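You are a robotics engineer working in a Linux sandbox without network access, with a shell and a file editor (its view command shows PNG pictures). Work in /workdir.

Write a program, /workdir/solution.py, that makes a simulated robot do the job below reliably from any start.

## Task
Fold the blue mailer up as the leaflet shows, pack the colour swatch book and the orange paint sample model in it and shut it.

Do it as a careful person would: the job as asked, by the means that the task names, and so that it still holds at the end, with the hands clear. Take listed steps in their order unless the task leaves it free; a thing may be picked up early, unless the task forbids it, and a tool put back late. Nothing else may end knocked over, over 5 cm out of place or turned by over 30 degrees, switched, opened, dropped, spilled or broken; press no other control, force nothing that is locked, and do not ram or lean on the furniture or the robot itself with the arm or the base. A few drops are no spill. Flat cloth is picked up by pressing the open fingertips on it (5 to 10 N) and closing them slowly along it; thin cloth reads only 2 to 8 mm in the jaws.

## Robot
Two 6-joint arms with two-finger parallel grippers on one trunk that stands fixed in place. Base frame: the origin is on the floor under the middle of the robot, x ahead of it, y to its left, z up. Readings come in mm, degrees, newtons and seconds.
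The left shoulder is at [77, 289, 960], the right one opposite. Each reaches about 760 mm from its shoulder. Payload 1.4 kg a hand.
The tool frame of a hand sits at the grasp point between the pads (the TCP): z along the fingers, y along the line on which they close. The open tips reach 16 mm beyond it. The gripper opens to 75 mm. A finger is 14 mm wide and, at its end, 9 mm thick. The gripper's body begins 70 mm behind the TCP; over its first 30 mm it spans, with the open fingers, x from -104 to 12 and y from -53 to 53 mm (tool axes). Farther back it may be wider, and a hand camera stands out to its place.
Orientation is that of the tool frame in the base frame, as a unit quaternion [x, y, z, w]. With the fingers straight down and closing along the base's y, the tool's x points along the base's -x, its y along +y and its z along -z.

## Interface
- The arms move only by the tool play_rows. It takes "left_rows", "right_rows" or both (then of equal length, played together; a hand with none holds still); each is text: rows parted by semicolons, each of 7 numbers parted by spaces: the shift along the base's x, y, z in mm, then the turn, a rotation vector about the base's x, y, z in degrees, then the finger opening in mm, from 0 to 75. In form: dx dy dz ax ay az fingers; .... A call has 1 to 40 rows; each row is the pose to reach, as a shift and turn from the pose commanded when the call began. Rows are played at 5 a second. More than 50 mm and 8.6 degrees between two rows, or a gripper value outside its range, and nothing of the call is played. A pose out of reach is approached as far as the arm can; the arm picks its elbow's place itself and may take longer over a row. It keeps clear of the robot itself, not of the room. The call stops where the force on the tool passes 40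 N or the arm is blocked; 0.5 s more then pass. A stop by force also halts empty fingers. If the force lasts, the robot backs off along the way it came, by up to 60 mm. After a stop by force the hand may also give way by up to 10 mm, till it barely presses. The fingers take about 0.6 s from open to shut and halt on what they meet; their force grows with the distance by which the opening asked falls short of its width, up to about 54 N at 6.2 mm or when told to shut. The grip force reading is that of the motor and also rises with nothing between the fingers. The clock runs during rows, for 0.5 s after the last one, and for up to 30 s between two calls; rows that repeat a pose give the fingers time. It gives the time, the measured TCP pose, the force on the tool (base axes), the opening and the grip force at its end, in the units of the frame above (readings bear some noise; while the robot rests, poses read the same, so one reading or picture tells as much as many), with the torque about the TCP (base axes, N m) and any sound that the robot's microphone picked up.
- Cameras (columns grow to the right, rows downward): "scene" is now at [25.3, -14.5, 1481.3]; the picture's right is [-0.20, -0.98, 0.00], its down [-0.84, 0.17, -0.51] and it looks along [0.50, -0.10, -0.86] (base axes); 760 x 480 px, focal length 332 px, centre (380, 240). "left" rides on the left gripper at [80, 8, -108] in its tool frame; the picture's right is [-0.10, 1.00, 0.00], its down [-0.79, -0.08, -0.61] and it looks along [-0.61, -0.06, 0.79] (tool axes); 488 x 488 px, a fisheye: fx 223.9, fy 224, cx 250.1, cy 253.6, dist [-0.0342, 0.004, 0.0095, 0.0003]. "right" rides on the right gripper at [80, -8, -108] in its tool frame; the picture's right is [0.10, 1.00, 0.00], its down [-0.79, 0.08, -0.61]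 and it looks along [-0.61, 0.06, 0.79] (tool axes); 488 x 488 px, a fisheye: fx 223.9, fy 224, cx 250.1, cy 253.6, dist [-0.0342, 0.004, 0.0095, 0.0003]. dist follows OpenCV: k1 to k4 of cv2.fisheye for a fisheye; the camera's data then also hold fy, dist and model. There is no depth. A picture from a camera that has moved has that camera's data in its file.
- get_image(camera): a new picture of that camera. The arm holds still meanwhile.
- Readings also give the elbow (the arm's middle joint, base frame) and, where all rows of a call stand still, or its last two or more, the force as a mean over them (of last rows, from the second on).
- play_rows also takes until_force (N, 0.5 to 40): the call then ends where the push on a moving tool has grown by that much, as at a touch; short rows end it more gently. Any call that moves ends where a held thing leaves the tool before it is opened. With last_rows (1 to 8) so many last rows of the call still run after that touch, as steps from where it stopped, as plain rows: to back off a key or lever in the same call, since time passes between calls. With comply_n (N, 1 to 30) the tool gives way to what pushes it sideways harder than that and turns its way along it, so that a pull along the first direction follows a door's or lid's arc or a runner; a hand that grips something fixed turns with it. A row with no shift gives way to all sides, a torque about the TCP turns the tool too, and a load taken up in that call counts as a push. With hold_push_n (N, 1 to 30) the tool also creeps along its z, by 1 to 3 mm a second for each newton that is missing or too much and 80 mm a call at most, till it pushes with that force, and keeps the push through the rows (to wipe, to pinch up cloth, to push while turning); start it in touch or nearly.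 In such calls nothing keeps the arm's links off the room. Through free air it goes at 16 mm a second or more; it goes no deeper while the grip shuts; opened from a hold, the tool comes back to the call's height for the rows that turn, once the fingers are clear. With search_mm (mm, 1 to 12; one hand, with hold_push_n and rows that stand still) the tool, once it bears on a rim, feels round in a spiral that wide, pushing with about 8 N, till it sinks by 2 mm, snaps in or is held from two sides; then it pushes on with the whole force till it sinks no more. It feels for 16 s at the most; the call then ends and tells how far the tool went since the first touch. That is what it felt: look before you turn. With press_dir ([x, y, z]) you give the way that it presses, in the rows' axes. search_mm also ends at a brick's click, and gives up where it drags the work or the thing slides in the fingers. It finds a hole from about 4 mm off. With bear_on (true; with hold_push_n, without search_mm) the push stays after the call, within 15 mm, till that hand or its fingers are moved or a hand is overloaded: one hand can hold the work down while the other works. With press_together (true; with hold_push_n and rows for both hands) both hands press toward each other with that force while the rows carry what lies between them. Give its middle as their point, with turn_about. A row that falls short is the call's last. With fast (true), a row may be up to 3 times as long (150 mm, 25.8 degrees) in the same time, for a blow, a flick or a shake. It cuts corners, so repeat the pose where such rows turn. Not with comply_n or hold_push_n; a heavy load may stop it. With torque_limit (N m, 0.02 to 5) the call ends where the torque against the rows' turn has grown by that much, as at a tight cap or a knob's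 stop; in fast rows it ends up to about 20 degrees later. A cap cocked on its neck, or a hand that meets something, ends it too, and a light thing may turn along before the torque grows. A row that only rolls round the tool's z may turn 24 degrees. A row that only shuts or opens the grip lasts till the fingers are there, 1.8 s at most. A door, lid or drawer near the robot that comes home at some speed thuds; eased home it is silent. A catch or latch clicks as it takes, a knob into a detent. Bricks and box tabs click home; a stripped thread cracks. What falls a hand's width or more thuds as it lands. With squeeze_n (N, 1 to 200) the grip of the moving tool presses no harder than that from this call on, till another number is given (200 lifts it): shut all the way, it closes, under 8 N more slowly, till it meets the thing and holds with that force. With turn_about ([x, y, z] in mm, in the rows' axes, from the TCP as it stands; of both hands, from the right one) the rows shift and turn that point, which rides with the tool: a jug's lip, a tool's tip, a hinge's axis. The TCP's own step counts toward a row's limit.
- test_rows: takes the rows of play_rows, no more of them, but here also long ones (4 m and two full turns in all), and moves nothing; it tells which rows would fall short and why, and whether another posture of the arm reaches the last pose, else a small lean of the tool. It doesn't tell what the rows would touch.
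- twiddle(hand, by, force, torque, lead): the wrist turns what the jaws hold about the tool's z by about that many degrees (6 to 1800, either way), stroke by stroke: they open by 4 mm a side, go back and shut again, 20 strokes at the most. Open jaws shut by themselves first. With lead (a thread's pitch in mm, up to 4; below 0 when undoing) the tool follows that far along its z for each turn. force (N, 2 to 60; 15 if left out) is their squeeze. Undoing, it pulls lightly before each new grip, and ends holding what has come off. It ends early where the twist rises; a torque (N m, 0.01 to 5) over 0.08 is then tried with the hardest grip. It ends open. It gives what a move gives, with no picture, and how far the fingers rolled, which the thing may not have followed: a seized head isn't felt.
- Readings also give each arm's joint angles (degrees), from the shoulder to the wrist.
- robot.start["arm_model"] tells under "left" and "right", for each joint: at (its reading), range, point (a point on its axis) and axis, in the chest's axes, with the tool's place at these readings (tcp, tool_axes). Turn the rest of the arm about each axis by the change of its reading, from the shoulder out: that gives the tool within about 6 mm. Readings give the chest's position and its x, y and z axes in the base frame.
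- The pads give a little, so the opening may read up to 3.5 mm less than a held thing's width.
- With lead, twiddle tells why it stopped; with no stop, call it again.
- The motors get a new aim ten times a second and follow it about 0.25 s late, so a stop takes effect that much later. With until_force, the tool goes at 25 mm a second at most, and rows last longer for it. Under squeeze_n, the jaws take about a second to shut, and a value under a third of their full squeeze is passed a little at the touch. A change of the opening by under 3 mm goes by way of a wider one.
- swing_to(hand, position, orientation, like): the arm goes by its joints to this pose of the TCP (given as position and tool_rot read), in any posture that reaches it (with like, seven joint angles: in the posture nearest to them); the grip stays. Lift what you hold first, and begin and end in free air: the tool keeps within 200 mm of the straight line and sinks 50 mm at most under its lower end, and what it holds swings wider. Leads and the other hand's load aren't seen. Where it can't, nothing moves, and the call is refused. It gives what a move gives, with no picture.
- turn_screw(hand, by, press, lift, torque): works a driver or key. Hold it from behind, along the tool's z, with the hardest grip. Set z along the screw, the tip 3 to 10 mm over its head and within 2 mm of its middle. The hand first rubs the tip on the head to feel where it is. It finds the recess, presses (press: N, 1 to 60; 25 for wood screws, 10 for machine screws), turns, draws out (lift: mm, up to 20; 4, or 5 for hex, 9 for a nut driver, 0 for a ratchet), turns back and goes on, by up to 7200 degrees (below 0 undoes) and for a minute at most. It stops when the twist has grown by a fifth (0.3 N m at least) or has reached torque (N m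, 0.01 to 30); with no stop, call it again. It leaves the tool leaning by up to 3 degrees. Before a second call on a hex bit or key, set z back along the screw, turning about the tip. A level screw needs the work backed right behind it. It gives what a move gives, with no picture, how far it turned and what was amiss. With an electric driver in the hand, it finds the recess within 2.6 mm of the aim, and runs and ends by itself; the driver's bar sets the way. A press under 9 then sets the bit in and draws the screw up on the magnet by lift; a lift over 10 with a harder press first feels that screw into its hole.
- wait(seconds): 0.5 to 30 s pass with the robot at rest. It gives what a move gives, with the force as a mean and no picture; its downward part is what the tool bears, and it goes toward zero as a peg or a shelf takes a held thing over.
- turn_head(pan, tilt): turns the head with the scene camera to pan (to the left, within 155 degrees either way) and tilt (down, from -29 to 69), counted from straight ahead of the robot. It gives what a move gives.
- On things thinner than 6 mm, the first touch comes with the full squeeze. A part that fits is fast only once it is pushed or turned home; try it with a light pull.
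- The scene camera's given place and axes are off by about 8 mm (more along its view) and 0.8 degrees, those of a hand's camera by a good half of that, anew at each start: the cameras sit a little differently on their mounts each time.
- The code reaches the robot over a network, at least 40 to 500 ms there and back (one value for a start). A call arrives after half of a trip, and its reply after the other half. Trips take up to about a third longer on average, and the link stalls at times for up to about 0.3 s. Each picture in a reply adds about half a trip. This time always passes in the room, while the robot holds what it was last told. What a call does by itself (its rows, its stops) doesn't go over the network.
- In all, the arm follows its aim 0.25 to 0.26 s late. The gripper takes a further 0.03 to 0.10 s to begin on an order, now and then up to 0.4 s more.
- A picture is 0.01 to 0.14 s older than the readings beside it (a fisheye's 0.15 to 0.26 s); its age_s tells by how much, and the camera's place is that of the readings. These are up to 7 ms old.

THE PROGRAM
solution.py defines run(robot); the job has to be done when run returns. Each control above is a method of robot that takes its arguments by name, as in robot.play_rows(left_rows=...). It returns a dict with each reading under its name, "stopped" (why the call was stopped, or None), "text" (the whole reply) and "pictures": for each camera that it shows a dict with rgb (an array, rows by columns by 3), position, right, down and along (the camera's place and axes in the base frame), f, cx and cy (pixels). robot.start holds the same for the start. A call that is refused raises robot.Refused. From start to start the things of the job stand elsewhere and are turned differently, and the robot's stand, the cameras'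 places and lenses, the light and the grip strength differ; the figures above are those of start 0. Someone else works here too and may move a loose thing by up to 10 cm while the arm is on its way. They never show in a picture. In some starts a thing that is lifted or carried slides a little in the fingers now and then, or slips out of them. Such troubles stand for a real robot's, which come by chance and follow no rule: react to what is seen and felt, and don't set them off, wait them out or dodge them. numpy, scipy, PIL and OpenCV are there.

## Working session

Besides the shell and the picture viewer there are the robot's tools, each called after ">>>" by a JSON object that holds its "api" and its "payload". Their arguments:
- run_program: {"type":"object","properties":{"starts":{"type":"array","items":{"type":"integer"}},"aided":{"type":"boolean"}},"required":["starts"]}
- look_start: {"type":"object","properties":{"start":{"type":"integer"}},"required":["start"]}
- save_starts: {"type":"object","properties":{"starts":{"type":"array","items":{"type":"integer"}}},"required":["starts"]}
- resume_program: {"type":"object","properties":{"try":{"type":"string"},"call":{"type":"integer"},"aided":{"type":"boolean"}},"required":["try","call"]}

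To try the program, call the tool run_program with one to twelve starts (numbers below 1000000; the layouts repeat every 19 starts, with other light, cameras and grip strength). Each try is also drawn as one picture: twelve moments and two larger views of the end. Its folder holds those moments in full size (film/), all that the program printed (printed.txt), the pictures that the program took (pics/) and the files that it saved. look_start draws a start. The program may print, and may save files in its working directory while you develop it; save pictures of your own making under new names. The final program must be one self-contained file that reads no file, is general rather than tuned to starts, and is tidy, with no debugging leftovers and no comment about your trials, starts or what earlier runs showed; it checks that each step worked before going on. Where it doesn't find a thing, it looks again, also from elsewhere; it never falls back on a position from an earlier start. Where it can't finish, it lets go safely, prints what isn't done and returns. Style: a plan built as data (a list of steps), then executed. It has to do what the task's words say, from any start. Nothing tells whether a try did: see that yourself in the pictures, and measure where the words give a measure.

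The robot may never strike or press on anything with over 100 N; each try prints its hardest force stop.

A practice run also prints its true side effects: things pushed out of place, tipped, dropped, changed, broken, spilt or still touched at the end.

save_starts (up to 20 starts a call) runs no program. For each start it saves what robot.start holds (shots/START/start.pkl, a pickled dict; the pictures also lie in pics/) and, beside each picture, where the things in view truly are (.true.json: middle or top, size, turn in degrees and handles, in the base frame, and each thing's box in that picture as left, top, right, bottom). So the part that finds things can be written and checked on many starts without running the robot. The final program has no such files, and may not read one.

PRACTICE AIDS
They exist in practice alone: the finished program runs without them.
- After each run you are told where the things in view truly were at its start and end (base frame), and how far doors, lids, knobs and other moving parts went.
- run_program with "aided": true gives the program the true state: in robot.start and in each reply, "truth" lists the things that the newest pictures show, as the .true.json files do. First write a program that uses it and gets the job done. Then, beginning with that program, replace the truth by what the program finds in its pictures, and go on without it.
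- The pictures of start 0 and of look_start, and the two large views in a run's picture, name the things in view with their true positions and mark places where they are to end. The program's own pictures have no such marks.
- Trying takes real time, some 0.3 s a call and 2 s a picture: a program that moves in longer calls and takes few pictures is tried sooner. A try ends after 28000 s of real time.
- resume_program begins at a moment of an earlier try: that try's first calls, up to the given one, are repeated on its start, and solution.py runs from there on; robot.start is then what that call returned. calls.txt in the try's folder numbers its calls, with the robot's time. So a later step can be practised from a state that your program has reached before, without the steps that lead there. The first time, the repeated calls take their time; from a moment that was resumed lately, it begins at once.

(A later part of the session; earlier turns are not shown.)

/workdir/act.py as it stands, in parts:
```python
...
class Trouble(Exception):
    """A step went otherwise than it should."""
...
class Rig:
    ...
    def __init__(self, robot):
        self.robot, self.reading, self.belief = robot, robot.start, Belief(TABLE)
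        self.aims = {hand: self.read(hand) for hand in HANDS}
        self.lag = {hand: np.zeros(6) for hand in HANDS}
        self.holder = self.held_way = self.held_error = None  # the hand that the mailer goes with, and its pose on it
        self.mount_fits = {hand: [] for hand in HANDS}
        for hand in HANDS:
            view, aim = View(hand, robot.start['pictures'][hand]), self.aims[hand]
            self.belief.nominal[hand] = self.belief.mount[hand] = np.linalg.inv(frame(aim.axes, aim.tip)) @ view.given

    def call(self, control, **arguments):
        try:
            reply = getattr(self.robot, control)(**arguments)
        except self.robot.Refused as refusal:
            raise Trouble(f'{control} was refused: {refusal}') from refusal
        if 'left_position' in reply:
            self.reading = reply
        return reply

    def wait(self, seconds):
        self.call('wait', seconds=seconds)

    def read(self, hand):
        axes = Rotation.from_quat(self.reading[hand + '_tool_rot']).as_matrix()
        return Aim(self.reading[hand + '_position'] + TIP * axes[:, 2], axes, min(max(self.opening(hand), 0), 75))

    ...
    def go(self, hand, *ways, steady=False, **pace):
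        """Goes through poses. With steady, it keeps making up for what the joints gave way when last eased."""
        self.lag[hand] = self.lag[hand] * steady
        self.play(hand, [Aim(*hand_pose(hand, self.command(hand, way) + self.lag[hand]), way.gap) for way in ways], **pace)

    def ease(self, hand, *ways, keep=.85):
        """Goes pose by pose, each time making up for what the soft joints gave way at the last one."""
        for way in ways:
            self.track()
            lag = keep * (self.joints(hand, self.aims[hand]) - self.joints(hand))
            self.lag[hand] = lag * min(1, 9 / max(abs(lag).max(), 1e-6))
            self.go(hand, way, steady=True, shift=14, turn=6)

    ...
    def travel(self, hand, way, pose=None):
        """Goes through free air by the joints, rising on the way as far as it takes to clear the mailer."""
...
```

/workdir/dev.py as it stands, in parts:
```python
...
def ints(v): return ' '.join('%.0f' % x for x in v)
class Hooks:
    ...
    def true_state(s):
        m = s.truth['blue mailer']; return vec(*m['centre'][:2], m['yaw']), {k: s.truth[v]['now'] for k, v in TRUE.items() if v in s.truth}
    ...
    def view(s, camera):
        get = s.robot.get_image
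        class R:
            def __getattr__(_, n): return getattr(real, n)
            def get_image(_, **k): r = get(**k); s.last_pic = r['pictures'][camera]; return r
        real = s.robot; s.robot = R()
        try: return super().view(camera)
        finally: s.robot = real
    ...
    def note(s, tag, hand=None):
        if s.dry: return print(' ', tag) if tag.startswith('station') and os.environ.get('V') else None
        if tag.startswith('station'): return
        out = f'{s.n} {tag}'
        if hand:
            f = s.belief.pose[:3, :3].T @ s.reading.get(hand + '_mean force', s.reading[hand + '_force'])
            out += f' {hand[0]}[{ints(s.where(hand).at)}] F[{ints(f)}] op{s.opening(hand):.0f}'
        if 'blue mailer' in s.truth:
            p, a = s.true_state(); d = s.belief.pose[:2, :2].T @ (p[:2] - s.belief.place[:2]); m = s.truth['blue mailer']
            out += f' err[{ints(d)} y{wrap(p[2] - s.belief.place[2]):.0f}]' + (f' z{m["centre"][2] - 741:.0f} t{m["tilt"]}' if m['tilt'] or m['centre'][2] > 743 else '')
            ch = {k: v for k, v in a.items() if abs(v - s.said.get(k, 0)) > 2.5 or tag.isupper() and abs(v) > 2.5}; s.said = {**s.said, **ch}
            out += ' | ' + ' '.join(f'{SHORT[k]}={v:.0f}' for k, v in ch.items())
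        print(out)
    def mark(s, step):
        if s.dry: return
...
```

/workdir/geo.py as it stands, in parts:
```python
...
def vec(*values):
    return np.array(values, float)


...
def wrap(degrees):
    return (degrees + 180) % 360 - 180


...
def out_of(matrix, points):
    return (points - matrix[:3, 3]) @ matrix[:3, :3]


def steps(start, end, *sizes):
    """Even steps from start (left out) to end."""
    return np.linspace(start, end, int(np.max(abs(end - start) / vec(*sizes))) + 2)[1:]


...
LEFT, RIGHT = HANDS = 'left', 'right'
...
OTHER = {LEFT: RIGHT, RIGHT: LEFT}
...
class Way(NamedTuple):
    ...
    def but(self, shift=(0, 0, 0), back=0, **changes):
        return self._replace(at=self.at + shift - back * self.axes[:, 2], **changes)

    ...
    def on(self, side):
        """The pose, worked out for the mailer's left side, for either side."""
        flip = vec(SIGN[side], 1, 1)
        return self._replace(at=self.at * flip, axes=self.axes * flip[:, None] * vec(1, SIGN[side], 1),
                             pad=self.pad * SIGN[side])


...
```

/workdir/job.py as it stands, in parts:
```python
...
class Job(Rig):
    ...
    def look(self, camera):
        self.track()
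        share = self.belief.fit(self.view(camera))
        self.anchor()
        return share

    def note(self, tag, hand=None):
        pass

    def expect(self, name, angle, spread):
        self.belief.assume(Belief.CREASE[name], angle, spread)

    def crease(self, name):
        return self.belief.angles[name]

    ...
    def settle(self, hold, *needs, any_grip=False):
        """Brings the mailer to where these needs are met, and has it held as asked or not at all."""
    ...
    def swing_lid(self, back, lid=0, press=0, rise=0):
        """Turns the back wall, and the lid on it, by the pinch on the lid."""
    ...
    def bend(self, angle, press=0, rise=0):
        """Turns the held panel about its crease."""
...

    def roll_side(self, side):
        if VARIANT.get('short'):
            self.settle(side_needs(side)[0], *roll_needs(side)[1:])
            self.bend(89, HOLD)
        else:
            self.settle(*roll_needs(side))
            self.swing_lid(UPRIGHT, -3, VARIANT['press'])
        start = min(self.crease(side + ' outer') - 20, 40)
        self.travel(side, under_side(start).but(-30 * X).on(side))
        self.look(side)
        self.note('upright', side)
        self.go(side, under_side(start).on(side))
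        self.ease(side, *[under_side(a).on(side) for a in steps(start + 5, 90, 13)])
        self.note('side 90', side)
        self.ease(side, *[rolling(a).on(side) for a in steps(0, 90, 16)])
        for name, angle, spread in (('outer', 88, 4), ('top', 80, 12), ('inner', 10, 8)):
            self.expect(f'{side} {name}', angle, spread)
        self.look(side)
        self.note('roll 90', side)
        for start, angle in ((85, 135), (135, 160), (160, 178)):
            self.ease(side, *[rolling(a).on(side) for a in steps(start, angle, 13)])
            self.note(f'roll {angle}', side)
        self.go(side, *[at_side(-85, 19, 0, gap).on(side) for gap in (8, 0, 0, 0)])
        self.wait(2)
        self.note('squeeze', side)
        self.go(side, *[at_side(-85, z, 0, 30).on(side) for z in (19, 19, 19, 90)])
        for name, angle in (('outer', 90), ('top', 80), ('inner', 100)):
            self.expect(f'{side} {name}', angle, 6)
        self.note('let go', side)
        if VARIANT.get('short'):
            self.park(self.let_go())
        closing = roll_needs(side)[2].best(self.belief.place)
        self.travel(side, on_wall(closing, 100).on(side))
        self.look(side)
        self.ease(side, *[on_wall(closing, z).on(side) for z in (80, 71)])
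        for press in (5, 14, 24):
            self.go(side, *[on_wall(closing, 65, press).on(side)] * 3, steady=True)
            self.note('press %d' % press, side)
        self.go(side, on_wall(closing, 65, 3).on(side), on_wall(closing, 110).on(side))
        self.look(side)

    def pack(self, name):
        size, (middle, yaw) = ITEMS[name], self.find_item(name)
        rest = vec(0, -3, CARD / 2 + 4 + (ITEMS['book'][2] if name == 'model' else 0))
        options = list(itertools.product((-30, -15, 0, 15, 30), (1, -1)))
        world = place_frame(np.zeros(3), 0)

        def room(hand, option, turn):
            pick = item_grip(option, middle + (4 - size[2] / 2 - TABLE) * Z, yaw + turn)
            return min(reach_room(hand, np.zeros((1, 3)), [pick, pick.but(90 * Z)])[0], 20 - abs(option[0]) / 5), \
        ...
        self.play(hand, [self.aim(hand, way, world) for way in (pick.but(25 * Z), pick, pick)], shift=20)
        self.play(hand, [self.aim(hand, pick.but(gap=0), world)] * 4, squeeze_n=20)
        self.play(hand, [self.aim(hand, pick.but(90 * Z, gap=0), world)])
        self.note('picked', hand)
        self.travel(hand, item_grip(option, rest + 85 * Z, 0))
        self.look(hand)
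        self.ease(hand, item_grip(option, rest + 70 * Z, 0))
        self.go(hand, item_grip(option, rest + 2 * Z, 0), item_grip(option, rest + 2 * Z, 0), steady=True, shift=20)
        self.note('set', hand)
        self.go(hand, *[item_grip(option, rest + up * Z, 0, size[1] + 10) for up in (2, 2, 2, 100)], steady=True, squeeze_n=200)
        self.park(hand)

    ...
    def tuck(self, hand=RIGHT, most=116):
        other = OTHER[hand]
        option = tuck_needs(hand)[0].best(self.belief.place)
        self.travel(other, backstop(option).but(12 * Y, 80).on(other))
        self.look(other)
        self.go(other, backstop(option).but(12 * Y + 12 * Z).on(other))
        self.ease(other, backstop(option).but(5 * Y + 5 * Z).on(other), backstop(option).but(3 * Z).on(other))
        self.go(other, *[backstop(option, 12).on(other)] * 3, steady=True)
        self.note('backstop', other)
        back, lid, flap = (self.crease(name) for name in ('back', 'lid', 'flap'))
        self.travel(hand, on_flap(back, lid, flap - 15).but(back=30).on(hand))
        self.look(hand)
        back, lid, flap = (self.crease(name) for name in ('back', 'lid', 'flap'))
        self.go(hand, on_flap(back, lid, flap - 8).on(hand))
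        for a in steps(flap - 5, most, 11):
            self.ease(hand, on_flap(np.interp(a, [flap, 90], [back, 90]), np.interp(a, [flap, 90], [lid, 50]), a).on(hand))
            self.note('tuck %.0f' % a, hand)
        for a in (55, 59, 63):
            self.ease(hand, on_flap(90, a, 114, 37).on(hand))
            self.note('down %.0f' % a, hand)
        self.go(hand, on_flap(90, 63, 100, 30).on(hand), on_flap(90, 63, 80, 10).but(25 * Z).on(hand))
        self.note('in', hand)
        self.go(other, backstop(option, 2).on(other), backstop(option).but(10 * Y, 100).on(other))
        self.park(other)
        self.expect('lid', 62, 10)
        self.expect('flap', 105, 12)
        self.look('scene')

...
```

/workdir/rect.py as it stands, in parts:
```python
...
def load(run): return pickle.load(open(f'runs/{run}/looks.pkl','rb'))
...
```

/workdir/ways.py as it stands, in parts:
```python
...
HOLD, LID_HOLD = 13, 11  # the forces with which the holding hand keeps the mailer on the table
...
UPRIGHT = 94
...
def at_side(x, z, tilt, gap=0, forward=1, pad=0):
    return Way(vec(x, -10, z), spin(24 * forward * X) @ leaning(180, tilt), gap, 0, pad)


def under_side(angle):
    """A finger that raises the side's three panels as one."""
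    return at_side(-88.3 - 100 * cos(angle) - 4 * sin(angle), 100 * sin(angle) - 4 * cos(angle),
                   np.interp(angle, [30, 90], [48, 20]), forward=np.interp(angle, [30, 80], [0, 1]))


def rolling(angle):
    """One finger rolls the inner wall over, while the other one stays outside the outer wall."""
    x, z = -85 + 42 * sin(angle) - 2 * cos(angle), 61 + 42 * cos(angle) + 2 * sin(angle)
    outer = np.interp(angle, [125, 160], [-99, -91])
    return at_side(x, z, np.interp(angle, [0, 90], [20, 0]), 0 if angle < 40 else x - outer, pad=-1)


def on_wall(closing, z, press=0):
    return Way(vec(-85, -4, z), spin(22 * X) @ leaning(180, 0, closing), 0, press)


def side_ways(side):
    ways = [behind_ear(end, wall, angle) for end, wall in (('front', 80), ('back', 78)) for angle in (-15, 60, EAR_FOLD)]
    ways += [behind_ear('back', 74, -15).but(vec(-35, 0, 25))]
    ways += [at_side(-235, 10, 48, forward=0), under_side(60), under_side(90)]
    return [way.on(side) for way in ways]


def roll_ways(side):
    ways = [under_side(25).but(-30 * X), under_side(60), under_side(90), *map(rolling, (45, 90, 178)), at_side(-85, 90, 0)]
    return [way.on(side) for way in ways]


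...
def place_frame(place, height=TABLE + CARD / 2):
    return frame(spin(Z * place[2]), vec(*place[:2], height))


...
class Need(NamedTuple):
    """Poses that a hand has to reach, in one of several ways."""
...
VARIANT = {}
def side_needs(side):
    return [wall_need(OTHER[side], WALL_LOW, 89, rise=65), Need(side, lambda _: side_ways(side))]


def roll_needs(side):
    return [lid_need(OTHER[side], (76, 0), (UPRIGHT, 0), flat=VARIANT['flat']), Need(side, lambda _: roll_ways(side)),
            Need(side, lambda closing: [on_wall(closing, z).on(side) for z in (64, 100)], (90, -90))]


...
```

```bash
cd /workdir; for s in 61 19 29 24 4; do echo == $s; sed -n '/side up/,$p' runs/031_start$s/log.txt | cut -c1-170 | grep -v -E "^[0-9]+ (look|pinch)"; grep -E "TROUBLE|STOP|== left .* ear" runs/031_start$s/log.txt | cut -c1-150; done
```

```text
== 61
171 side up l[-90 -12 98] F[-1 1 -1] op0 err[-1 0 y0] z2 t1 | lfe=90 lbe=90 lo=90 lt=6 li=4
174 == left raise err[-0 -0 y0] | lfe=86 lbe=84 lo=42 lt=1 li=1
185 upright l[-217 -14 35] F[1 -1 1] op0 err[-0 -0 y0] | B=89
191 side 90 l[-93 -11 99] F[-1 3 0] op0 err[-0 -1 y0] | lfe=90 lbe=90 lo=90 lt=4
198 roll 90 l[-66 -14 65] F[-1 -1 2] op56 err[0 -0 y0] | lt=85 li=11
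202 roll 135 l[-72 -10 34] F[1 -2 3] op43 err[-1 -1 y-1] | lid=4 lt=98 li=36
204 roll 160 l[-80 -10 26] F[1 -2 8] op24 err[-1 -1 y-1] | li=61
206 SOUND heard: click
207 roll 178 l[-88 -6 13] F[0 -2 3] op10 err[-1 1 y-1] | B=87 fl=-3 lt=85 li=96
209 squeeze l[-86 -10 16] F[0 0 -1] op9 err[-2 -3 y-1] z2 t1 | 
210 let go l[-85 -13 86] F[-1 -1 -1] op30 err[-1 -2 y-1] | 
215 press 5 l[-85 -7 66] F[0 -1 9] op0 err[-0 -1 y-0] | 
216 press 14 l[-86 -9 64] F[1 0 15] op0 err[-0 -1 y-0] | lt=93 li=86
217 press 24 l[-85 -14 58] F[-1 -0 22] op0 err[-0 -1 y-0] | 
220 LEFT SIDE err[-0 -0 y-0] | F=86 B=87 lid=4 lfe=89 lbe=89 lo=90 lt=95 li=84 rfe=-10
226 END err[-15 10 y-7] | F=86 B=87 lid=0 lfe=89 lbe=89 lo=90 lt=95 li=85 rfe=-10
t 413.8
marks front:6 back:47 set back:78 lback ear:89 lfront ear:135 lraise:156 lside:175 rback ear:221
116 == left back ear err[0 -0 y0] | B=78 lbe=73
134 == left back ear err[0 0 y0] | lbe=84
155 == left front ear err[0 -0 y1] | lfe=84
== 19
168 side up l[-91 -13 101] F[-2 -1 -1] op0 err[0 -0 y1] | lfe=89 lbe=87 lo=83 lt=5 li=4
171 == left raise err[0 -0 y1] | lfe=86 lbe=77 lo=37 lt=1 li=1
182 upright l[-224 0 29] F[1 -3 1] op0 err[0 0 y0] | B=89 lbe=83
189 side 90 l[-95 -10 101] F[-1 0 -0] op0 err[0 0 y-0] | F=82 lfe=88 lbe=89 lo=85 lt=4
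196 roll 90 l[-78 -16 59] F[-1 -1 3] op56 err[-0 -0 y-0] | lo=90 lt=85 li=23
200 roll 135 l[-72 -8 34] F[0 -3 2] op42 err[-1 -1 y-1] | lid=4 lt=92 li=43
202 roll 160 l[-80 -8 24] F[-1 -2 4] op26 err[-1 -1 y-1] | F=84 li=66
206 roll 178 l[-87 -9 21] F[-1 -4 6] op13 err[-1 -1 y-1] | lt=70 li=107
208 squeeze l[-87 -10 18] F[1 -0 1] op8 err[-1 -1 y-1] | li=111
209 let go l[-86 -13 84] F[0 -0 -1] op30 err[-2 -0 y-1] z1 t1 | lfe=82 lbe=84 lo=52 lt=52 li=64
214 press 5 l[-85 -7 65] F[-0 -1 5] op0 err[1 -1 y-0] | 
215 press 14 l[-84 -9 61] F[0 -0 13] op0 err[1 -1 y-0] | 
216 press 24 l[-82 -13 56] F[0 -1 22] op0 err[1 -1 y-0] | lfe=85 lt=48 li=71
219 LEFT SIDE err[-0 0 y-0] | F=85 B=88 lid=3 lfe=82 lbe=84 lo=50 lt=48 li=64 lw=-4
FAILED Trouble('no lock') ['whole:27']
219 END err[-0 0 y-0] | F=85 B=88 lid=3 lfe=82 lbe=84 lo=50 lt=48 li=64 lw=-4
t 408.5
marks front:6 back:46 set back:77 lback ear:88 lfront ear:132 lraise:153 lside:172
115 == left back ear err[0 0 y0] | F=89 B=81 lbe=70 lw=-5
131 == left back ear err[0 0 y0] | lbe=77
152 == left front ear err[0 -0 y0] | lfe=80
== 29
169 side up l[-89 -12 99] F[-1 1 -1] op0 err[-1 0 y1] z1 t1 | lfe=90 lbe=89 lo=90 lt=5 li=4
172 == left raise err[0 -0 y0] | lfe=84 lbe=84 lo=39 lt=1 li=1
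183 upright l[-217 -12 31] F[1 -2 0] op0 err[-0 -0 y0] | B=89
190 side 90 l[-94 -10 99] F[-1 2 -1] op0 err[0 0 y0] | F=85 lfe=90 lbe=90 lo=90
197 roll 90 l[-70 -12 64] F[-0 -0 1] op56 err[0 -0 y0] | lo=85 lt=88 li=11
201 roll 135 l[-71 -9 34] F[2 -1 3] op43 err[-1 -2 y-0] | lid=4 lo=88 lt=97 li=37
203 roll 160 l[-80 -9 27] F[1 -5 9] op23 err[-0 -2 y-0] | li=61
205 SOUND heard: click
205 roll 178 l[-86 -9 24] F[1 -5 18] op9 err[1 -3 y-0] | B=86 lt=90 li=90
207 squeeze l[-85 -6 19] F[0 1 -1] op8 err[-0 -3 y-1] z2 t1 | 
208 let go l[-86 -13 87] F[-1 -1 -0] op30 err[-0 -3 y-1] | 
213 press 5 l[-84 -7 66] F[0 -3 10] op0 err[-0 -0 y-0] | 
214 press 14 l[-85 -9 64] F[0 -1 16] op0 err[-0 -0 y-0] | lt=93 li=86
215 press 24 l[-85 -15 58] F[-0 0 23] op0 err[-0 -0 y-0] | 
218 LEFT SIDE err[-0 -0 y-0] | F=86 B=86 lid=5 lfe=89 lbe=89 lo=90 lt=95 li=84 rfe=-11
224 END err[1 -5 y-1] | F=86 B=87 lid=1 lfe=89 lbe=89 lo=90 lt=95 li=84 rfe=-11
t 401.2
marks front:6 back:47 set back:77 lback ear:88 lfront ear:133 lraise:154 lside:173 rback ear:219
114 == left back ear err[0 0 y0] | F=88 B=74 lbe=73
132 == left back ear err[0 0 y-0] | lbe=84
153 == left front ear err[-0 0 y-0] | lfe=83
== 24
152 side up l[-90 -13 99] F[-1 -1 -0] op0 err[1 2 y0] z1 t1 | lfe=89 lbe=88 lo=86 lt=5 li=4
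155 == left raise err[0 -0 y0] | lfe=86 lbe=78 lo=38 lt=1 li=1
166 upright l[-216 -12 31] F[-0 -2 1] op0 err[-0 -0 y0] | B=88 lbe=83
173 side 90 l[-93 -11 99] F[-1 -2 -2] op0 err[1 0 y0] | lfe=89 lbe=89 lo=89
180 roll 90 l[-70 -13 63] F[-1 -1 2] op56 err[-0 -0 y0] | lt=85 li=11
184 roll 135 l[-70 -9 33] F[1 -2 2] op43 err[-1 -3 y-1] | B=86 lid=6 lt=93 li=42
186 roll 160 l[-79 -10 26] F[1 -4 6] op22 err[1 -2 y-1] | li=66
189 roll 178 l[-85 -1 21] F[1 -2 5] op10 err[1 6 y-1] | lt=80 li=100
190 SOUND heard: click
191 squeeze l[-83 -2 20] F[-0 0 -0] op9 err[1 5 y-1] | 
192 let go l[-86 -9 86] F[-0 -1 -1] op30 err[0 5 y-1] | 
TROUBLE left side left hand out of reach, approached as far as the arm can: ro ['roll_side:351', 'ease:129']
203 AFTER err[0 -0 y0] | F=85 B=87 lid=1 lfe=89 lbe=89 lo=90 lt=81 li=98
204 LEFT SIDE err[0 -0 y0] | F=85 B=87 lfe=89 lbe=89 lo=90 lt=81 li=98
207 END err[0 -0 y0] | F=85 B=87 lfe=89 lbe=89 lo=90 lt=81 li=98
t 360.1
marks front:6 back:47 set back:77 lback ear:88 lfront ear:116 lraise:137 lside:156 rback ear:205
115 == left back ear err[0 0 y0] | lbe=78
136 == left front ear err[-0 -0 y0] | lfe=82
TROUBLE left side left hand out of reach, approached as far as the arm can: ro ['roll_side:351', 'ease:129']
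== 4
90 side up l[-89 -12 100] F[-1 0 -1] op0 err[0 1 y0] | F=91 lfe=89 lo=89 lt=5 li=4
93 == left raise err[-0 -0 y0] | lfe=86 lo=38 lt=1 li=1
97 upright l[-212 -10 30] F[2 -1 0] op0 err[0 -0 y0] | 
104 side 90 l[-93 -12 99] F[-2 1 -1] op0 err[-0 -1 y0] | lfe=89 lo=88
111 roll 90 l[-73 -12 65] F[-0 -2 2] op56 err[-0 -0 y0] | lt=87 li=11
115 roll 135 l[-71 -6 35] F[1 -1 2] op43 err[-0 -0 y0] | lt=100 li=34
118 roll 160 l[-78 -7 24] F[0 1 2] op23 err[-0 -0 y0] | lt=92 li=72
120 roll 178 l[-84 -9 20] F[2 -1 6] op9 err[-0 -3 y0] | lt=70 li=110
122 squeeze l[-84 -10 20] F[1 -0 1] op9 err[-0 -3 y0] | 
123 let go l[-84 -12 86] F[0 0 -1] op30 err[-2 -3 y0] | lfe=86 lo=52 lt=55 li=62
131 press 5 l[-84 -6 66] F[-0 -1 6] op0 err[-0 -0 y-0] | F=86
132 press 14 l[-83 -7 62] F[-0 -1 14] op0 err[-0 -0 y-0] | lt=52 li=67
133 press 24 l[-83 -12 59] F[-0 -1 23] op0 err[-0 -0 y-0] | lt=46 li=74
136 LEFT SIDE err[-0 -0 y0] | F=86 lfe=84 lo=52 lt=49 li=64 rfe=-8
FAILED Trouble('no lock') ['whole:27']
136 END err[-0 -0 y0] | F=86 lfe=84 lo=52 lt=49 li=64 rfe=-8
t 218.8
marks front:6 lfront ear:47 lraise:75 lside:94
74 == left front ear err[0 -0 y0] | lfe=84
```

```bash
cd /workdir; cp solution.py drive.py
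cat > solution.py <<'E'
import time
def run(robot):
    print('begin', time.time() % 10000, robot.start['t'], list(robot.start.get('pictures', {})))
    robot.turn_head(pan=150, tilt=-25)
    robot.wait(seconds=15)
    print('end', time.time() % 10000)
E
```

```text
(no output)
```

>>> {"api": "resume_program", "payload": {"try": "031_start4", "call": 6}}

```text
start 4: the program ran to its end; ended at 33 s after 2 calls; force stops 0; side effects: none; picture: runs/032_start4/film.png
truly, at the start (base frame, mm): blue mailer middle [452.0, 178.0, 741.0], turned -66.0 degrees; colour swatch book middle [567.0, -295.0, 752.0], turned -179.0 degrees; blue mailer inside top [456.0, 180.0, 743.0], turned -66.0 degrees; orange paint sample model middle [562.0, -219.0, 753.0], turned -174.0 degrees; blue mailer front wall middle [377.0, 145.0, 741.0], turned to 0.0 degrees (shut 90.0, open 0.0); blue mailer left front ear middle [335.0, 243.0, 741.0], turned to -0.0 degrees (shut 90.0, open 0.0); blue mailer right front ear middle [422.0, 47.0, 741.0], turned to -0.0 degrees (shut 90.0, open 0.0); blue mailer left outer wall middle [404.0, 287.0, 741.0], turned to -0.0 degrees (shut 90.0, open 0.0); blue mailer left wall top middle [390.0, 318.0, 741.0], turned to -0.0 degrees (shut 90.0, open 0.0); blue mailer right outer wall middle [501.0, 69.0, 741.0], turned to -0.0 degrees (shut 90.0, open 0.0); blue mailer back wall middle [527.0, 211.0, 741.0], turned to -0.0 degrees (shut 90.0, open 0.0); blue mailer left inner wall middle [376.0, 348.0, 741.0], turned to -0.0 degrees (shut 90.0, open 0.0); blue mailer left back ear middle [482.0, 309.0, 741.0], turned to 0.0 degrees (shut 90.0, open 0.0); blue mailer right wall top middle [514.0, 38.0, 741.0], turned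 to -0.0 degrees (shut 90.0, open 0.0); blue mailer right back ear middle [569.0, 113.0, 741.0], turned to 0.0 degrees (shut 90.0, open 0.0); blue mailer right inner wall middle [528.0, 8.0, 741.0], turned to -0.0 degrees (shut 90.0, open 0.0)
truly, at the end (base frame, mm): blue mailer middle [452.0, 178.0, 741.0], turned -66.0 degrees; colour swatch book middle [567.0, -295.0, 752.0], turned -179.0 degrees; blue mailer inside top [456.0, 180.0, 743.0], turned -66.0 degrees; orange paint sample model middle [562.0, -219.0, 753.0], turned -174.0 degrees; blue mailer left inner wall middle [376.0, 348.0, 741.0], turned to -0.0 degrees (shut 90.0, open 0.0); blue mailer left wall top middle [390.0, 318.0, 741.0], turned to -0.0 degrees (shut 90.0, open 0.0); blue mailer left front ear middle [335.0, 243.0, 741.0], turned to -0.0 degrees (shut 90.0, open 0.0); blue mailer left outer wall middle [404.0, 287.0, 741.0], turned to -0.0 degrees (shut 90.0, open 0.0); blue mailer left back ear middle [482.0, 309.0, 741.0], turned to 0.0 degrees (shut 90.0, open 0.0); blue mailer front wall middle [377.0, 145.0, 741.0], turned to 0.0 degrees (shut 90.0, open 0.0); blue mailer left lid wing middle [560.0, 335.0, 741.0], turned to 0.0 degrees (shut 90.0, open 0.0); white sample tray middle [565.0, -259.0, 745.0], turned -177.0 degrees; blue mailer back wall middle [527.0, 211.0, 741.0], turned to -0.0 degrees (shut 90.0, open 0.0); blue mailer lid middle [600.0, 244.0, 741.0], turned to -0.0 degrees (shut 90.0, open 0.0); blue mailer right front ear middle [422.0, 47.0, 741.0], turned to -0.0 degrees (shut 90.0, open 0.0)
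truly, parts that move: blue mailer front wall turns from 90 (shut) to 0 (open) degrees: 0 at the start, 0 to 0 on the way, 0 at the end; blue mailer left front ear turns from 90 (shut) to 0 (open) degrees: -0 at the start, -0 to -0 on the way, -0 at the end; blue mailer right front ear turns from 90 (shut) to 0 (open) degrees: -0 at the start, -0 to -0 on the way, -0 at the end; blue mailer left outer wall turns from 90 (shut) to 0 (open) degrees: -0 at the start, -0 to -0 on the way, -0 at the end; blue mailer left wall top turns from 90 (shut) to 0 (open) degrees: -0 at the start, -0 to -0 on the way, -0 at the end; blue mailer right outer wall turns from 90 (shut) to 0 (open) degrees: -0 at the start, -0 to -0 on the way, -0 at the end; blue mailer back wall turns from 90 (shut) to 0 (open) degrees: -0 at the start, -0 to -0 on the way, -0 at the end; blue mailer left inner wall turns from 90 (shut) to 0 (open) degrees: -0 at the start, -0 to -0 on the way, -0 at the end
begin 9658.848373651505 14.3 []
end 9672.719827890396
```

>>> {"api": "resume_program", "payload": {"try": "031_start19", "call": 6}}

```text
start 19: the program ran to its end; ended at 35 s after 2 calls; force stops 0; side effects: none; picture: runs/033_start19/film.png
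truly, at the start (base frame, mm): blue mailer middle [473.0, 72.0, 741.0], turned -33.0 degrees; colour swatch book middle [445.0, -289.0, 752.0], turned 86.0 degrees; blue mailer inside top [475.0, 75.0, 743.0], turned -33.0 degrees; orange paint sample model middle [521.0, -292.0, 753.0], turned 91.0 degrees; blue mailer left front ear middle [339.0, 63.0, 741.0], turned to -0.0 degrees (shut 90.0, open 0.0); blue mailer left outer wall middle [373.0, 137.0, 741.0], turned to -0.0 degrees (shut 90.0, open 0.0); blue mailer left wall top middle [345.0, 155.0, 741.0], turned to -0.0 degrees (shut 90.0, open 0.0); blue mailer left inner wall middle [317.0, 173.0, 741.0], turned to -0.0 degrees (shut 90.0, open 0.0); blue mailer front wall middle [428.0, 4.0, 741.0], turned to 0.0 degrees (shut 90.0, open 0.0); blue mailer left back ear middle [427.0, 198.0, 741.0], turned to 0.0 degrees (shut 90.0, open 0.0); blue mailer back wall middle [518.0, 141.0, 741.0], turned to -0.0 degrees (shut 90.0, open 0.0); blue mailer left lid wing middle [478.0, 262.0, 741.0], turned to 0.0 degrees (shut 90.0, open 0.0); blue mailer right front ear middle [519.0, -54.0, 741.0], turned to -0.0 degrees (shut 90.0, open 0.0); blue mailer right outer wall middle [573.0, 7.0, 741.0], turned to -0.0 degrees (shut 90.0, open 0.0); blue mailer lid middle [561.0, 208.0, 741.0], turned to -0.0 degrees (shut 90.0, open 0.0); blue mailer right back ear middle [607.0, 81.0, 741.0], turned to 0.0 degrees (shut 90.0, open 0.0)
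truly, at the end (base frame, mm): blue mailer middle [473.0, 72.0, 741.0], turned -33.0 degrees; colour swatch book middle [445.0, -289.0, 752.0], turned 86.0 degrees; blue mailer inside top [475.0, 75.0, 743.0], turned -33.0 degrees; orange paint sample model middle [521.0, -292.0, 753.0], turned 91.0 degrees; blue mailer left inner wall middle [317.0, 173.0, 741.0], turned to -0.0 degrees (shut 90.0, open 0.0); white sample tray middle [481.0, -291.0, 745.0], turned 88.0 degrees; blue mailer left lid wing middle [478.0, 262.0, 741.0], turned to 0.0 degrees (shut 90.0, open 0.0); blue mailer left wall top middle [345.0, 155.0, 741.0], turned to -0.0 degrees (shut 90.0, open 0.0); blue mailer left back ear middle [427.0, 198.0, 741.0], turned to 0.0 degrees (shut 90.0, open 0.0); blue mailer left outer wall middle [373.0, 137.0, 741.0], turned to -0.0 degrees (shut 90.0, open 0.0); blue mailer left front ear middle [339.0, 63.0, 741.0], turned to -0.0 degrees (shut 90.0, open 0.0); blue mailer lid middle [561.0, 208.0, 741.0], turned to -0.0 degrees (shut 90.0, open 0.0); blue mailer back wall middle [518.0, 141.0, 741.0], turned to -0.0 degrees (shut 90.0, open 0.0); blue mailer tuck flap middle [603.0, 273.0, 741.0], turned to -0.0 degrees (shut 90.0, open 0.0)
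truly, parts that move: blue mailer left front ear turns from 90 (shut) to 0 (open) degrees: -0 at the start, -0 to -0 on the way, -0 at the end; blue mailer left outer wall turns from 90 (shut) to 0 (open) degrees: -0 at the start, -0 to -0 on the way, -0 at the end; blue mailer left wall top turns from 90 (shut) to 0 (open) degrees: -0 at the start, -0 to -0 on the way, -0 at the end; blue mailer left inner wall turns from 90 (shut) to 0 (open) degrees: -0 at the start, -0 to -0 on the way, -0 at the end; blue mailer front wall turns from 90 (shut) to 0 (open) degrees: 0 at the start, 0 to 0 on the way, 0 at the end; blue mailer left back ear turns from 90 (shut) to 0 (open) degrees: 0 at the start, 0 to 0 on the way, 0 at the end; blue mailer back wall turns from 90 (shut) to 0 (open) degrees: -0 at the start, -0 to -0 on the way, -0 at the end; blue mailer left lid wing turns from 90 (shut) to 0 (open) degrees: 0 at the start, 0 to 0 on the way, 0 at the end
begin 9733.329220533371 16.0 []
end 9747.117300510406
```

```bash
cd /workdir; cp drive.py solution.py; python3 - <<'E'
j=open('job.py').read()
a=j.index('    def roll_side'); b=j.index('    def pack')
j=j[:a]+'''    def roll_side(self, side):
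        def stroke(z, gap=0, press=0):
            return at_side(-85, z, 0, gap).but(press=press).on(side)

        if self.crease(OTHER[side] + ' outer') > 80 and VARIANT['second'] == 'front':
            self.settle(side_needs(side)[0], roll_needs(side)[1])
            self.bend(89, LID_HOLD)
        else:
            self.settle(*roll_needs(side))
            self.swing_lid(UPRIGHT, -3, 5)
        start = min(self.crease(side + ' outer') - 20, 40)
        self.travel(side, under_side(start).but(-30 * X).on(side))
        self.look(side)
        self.note('upright', side)
        self.go(side, under_side(start).on(side))
        self.ease(side, *[under_side(a).on(side) for a in steps(start + 5, 90, 13)])
        self.ease(side, *[rolling(a).on(side) for a in steps(0, 90, 16)])
        for name, angle, spread in (('outer', 88, 4), ('top', 85, 8), ('inner', 12, 6)):
            self.expect(f'{side} {name}', angle, spread)
        self.look(side)
        self.note('roll 90', side)
        self.ease(side, *[rolling(a).on(side) for a in steps(90, 160, 13)])
        self.note('roll 160', side)
        self.heard = ''
        self.go(side, rolling(169).but(press=5).on(side), rolling(178).but(press=8).on(side), *[stroke(21, 0, 10)] * 3, steady=True, shift=8)
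        self.note('closed', side)
        for squeeze in (8, 12, 18):
            if 'click' not in self.heard:
                self.go(side, stroke(19, 15), stroke(19, 15), stroke(32, 15), stroke(32, 15))
                self.go(side, *[stroke(32)] * 4, stroke(28, 0, 10), *[stroke(24, 0, 20)] * 2, squeeze_n=squeeze, shift=10)
                self.note('stroke', side)
                self.go(side, *[stroke(24, 0, 20)] * 3, squeeze_n=200)
        self.go(side, stroke(19), stroke(19, 30), stroke(19, 30), stroke(19, 30), stroke(90, 30))
        for name, angle in (('outer', 90), ('top', 87), ('inner', 93)):
            self.expect(f'{side} {name}', angle, 3)
        self.look(side)

'''+j[b:]
j=j.replace("np.interp(a, [flap, 90], [lid, 50])","np.interp(a, [flap, 90], [lid, VARIANT['pass']])")
j=j.replace("""        self.note('set', hand)
""","""        self.note('SET', hand)
""")
open('job.py','w').write(j)
w=open('ways.py').read()
w=w.replace(""", flat=VARIANT['flat']), Need(side, lambda _: roll_ways(side)),
            Need(side, lambda closing: [on_wall(closing, z).on(side) for z in (64, 100)], (90, -90))]""","""), Need(side, lambda _: roll_ways(side))]""")
w=w[:w.index('def on_wall')]+w[w.index('def side_ways'):]
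open('ways.py','w').write(w)
a=open('act.py').read()
a=a.replace("""        if 'left_position' in reply:
""","""        self.heard += str(reply.get('heard', ''))
        if 'left_position' in reply:
""").replace("        self.mount_fits = {hand: [] for hand in HANDS}\n","        self.mount_fits, self.heard = {hand: [] for hand in HANDS}, ''\n")
open('act.py','w').write(a)
d=open('dev.py').read()
d=d.replace("""        print(out)
    def mark""","""            if tag in ('END', 'SET', '== book', '== model'):
                for n in ('colour swatch book', 'orange paint sample model'):
                    t = s.truth[n]; out += f' {n[:3]}[{ints(out_of(place_frame(p), vec(*t["centre"])))} y{wrap(t["yaw"] - p[2]):.0f} t{t.get("tilt")}]'
        print(out)
    def mark""")
open('dev.py','w').write(d)
s=open('solution.py').read()
s=s.replace("{f'{s} {e} ear':(74,100)}","{f'{s} {e} ear':(66 if s==LEFT else 76,100)}").replace("LAST='left side'","LAST='shut'")
s=s.replace("VARIANT.update(flat=n not in (29,24),press=6 if n in (61,29) else 3,short=n==4)","VARIANT.update({'second':'front' if n in (61,19,25,31) else 'lid','pass':46 if n%2 else 52})")
s=s.replace("[p for p in PLAN if not VARIANT['short'] or 'back' not in p[0]]","PLAN").replace("j.view('scene'); a=j.true_state()[1]","j.look('scene'); a=j.true_state()[1]")
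s=s.replace("            if 'side' in name: raise Trouble('no lock')\n","").replace("{s+' outer':(80,100),s+' inner':(75,125)}","{s+' outer':(80,100),s+' inner':(75,105)}").replace("{'flap':(85,130)}","{'flap':(88,130)}")
s=s.replace("        else: raise Trouble('gave up '+name)","        else:\n            if 'wing' not in name and 'ear' not in name: raise Trouble('gave up '+name)")
open('solution.py','w').write(s)
import pickle
L=pickle.load(open('runs/031_start61/log.pkl','rb')); print([(k,v) for k,v in L[205][2].items() if 'click' in str(v) and k!='text'])
E
(python3 dry.py 61 29 25 31 > /tmp/a.txt 2>&1 &  python3 dry.py 19 24 37 28 > /tmp/b.txt 2>&1; wait); cat /tmp/a.txt /tmp/b.txt
```

```text
[('heard', 'click')]
   tuck:449 -1 right [ 26.  -2. 170. -33.  85.  85.]
61 dry 358 calls 839 s
   pinch:156 1 left [-10.  54.  54.  87.  73.  21.]
29 dry 366 calls 851 s
   tuck:449 -2 right [ 28.  -3. 171. -32.  87.  87.]
25 dry 366 calls 863 s
   tuck:449 -1 right [ 25.  -1. 168. -32.  82.  82.]
31 dry 364 calls 864 s
   tuck:449 1 right [  4.  -3. 168. -25.  67.  65.]
19 dry 356 calls 842 s
   tuck:449 -1 right [ 24.  -3. 170. -32.  84.  84.]
24 dry 364 calls 845 s
   lift_edge:122 3 left [ 17.  67.  59.  85.  63. -53.]
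   tuck:449 -2 right [ 18.  -3. 170. -30.  77.  76.]
37 dry 364 calls 854 s
   survey:4 3 left [ 9. 12. 82. 85. 90.  9.]
   pinch:156 1 right [ 62.  -3. 146.  12. 103. -22.]
28 dry 366 calls 867 s
```

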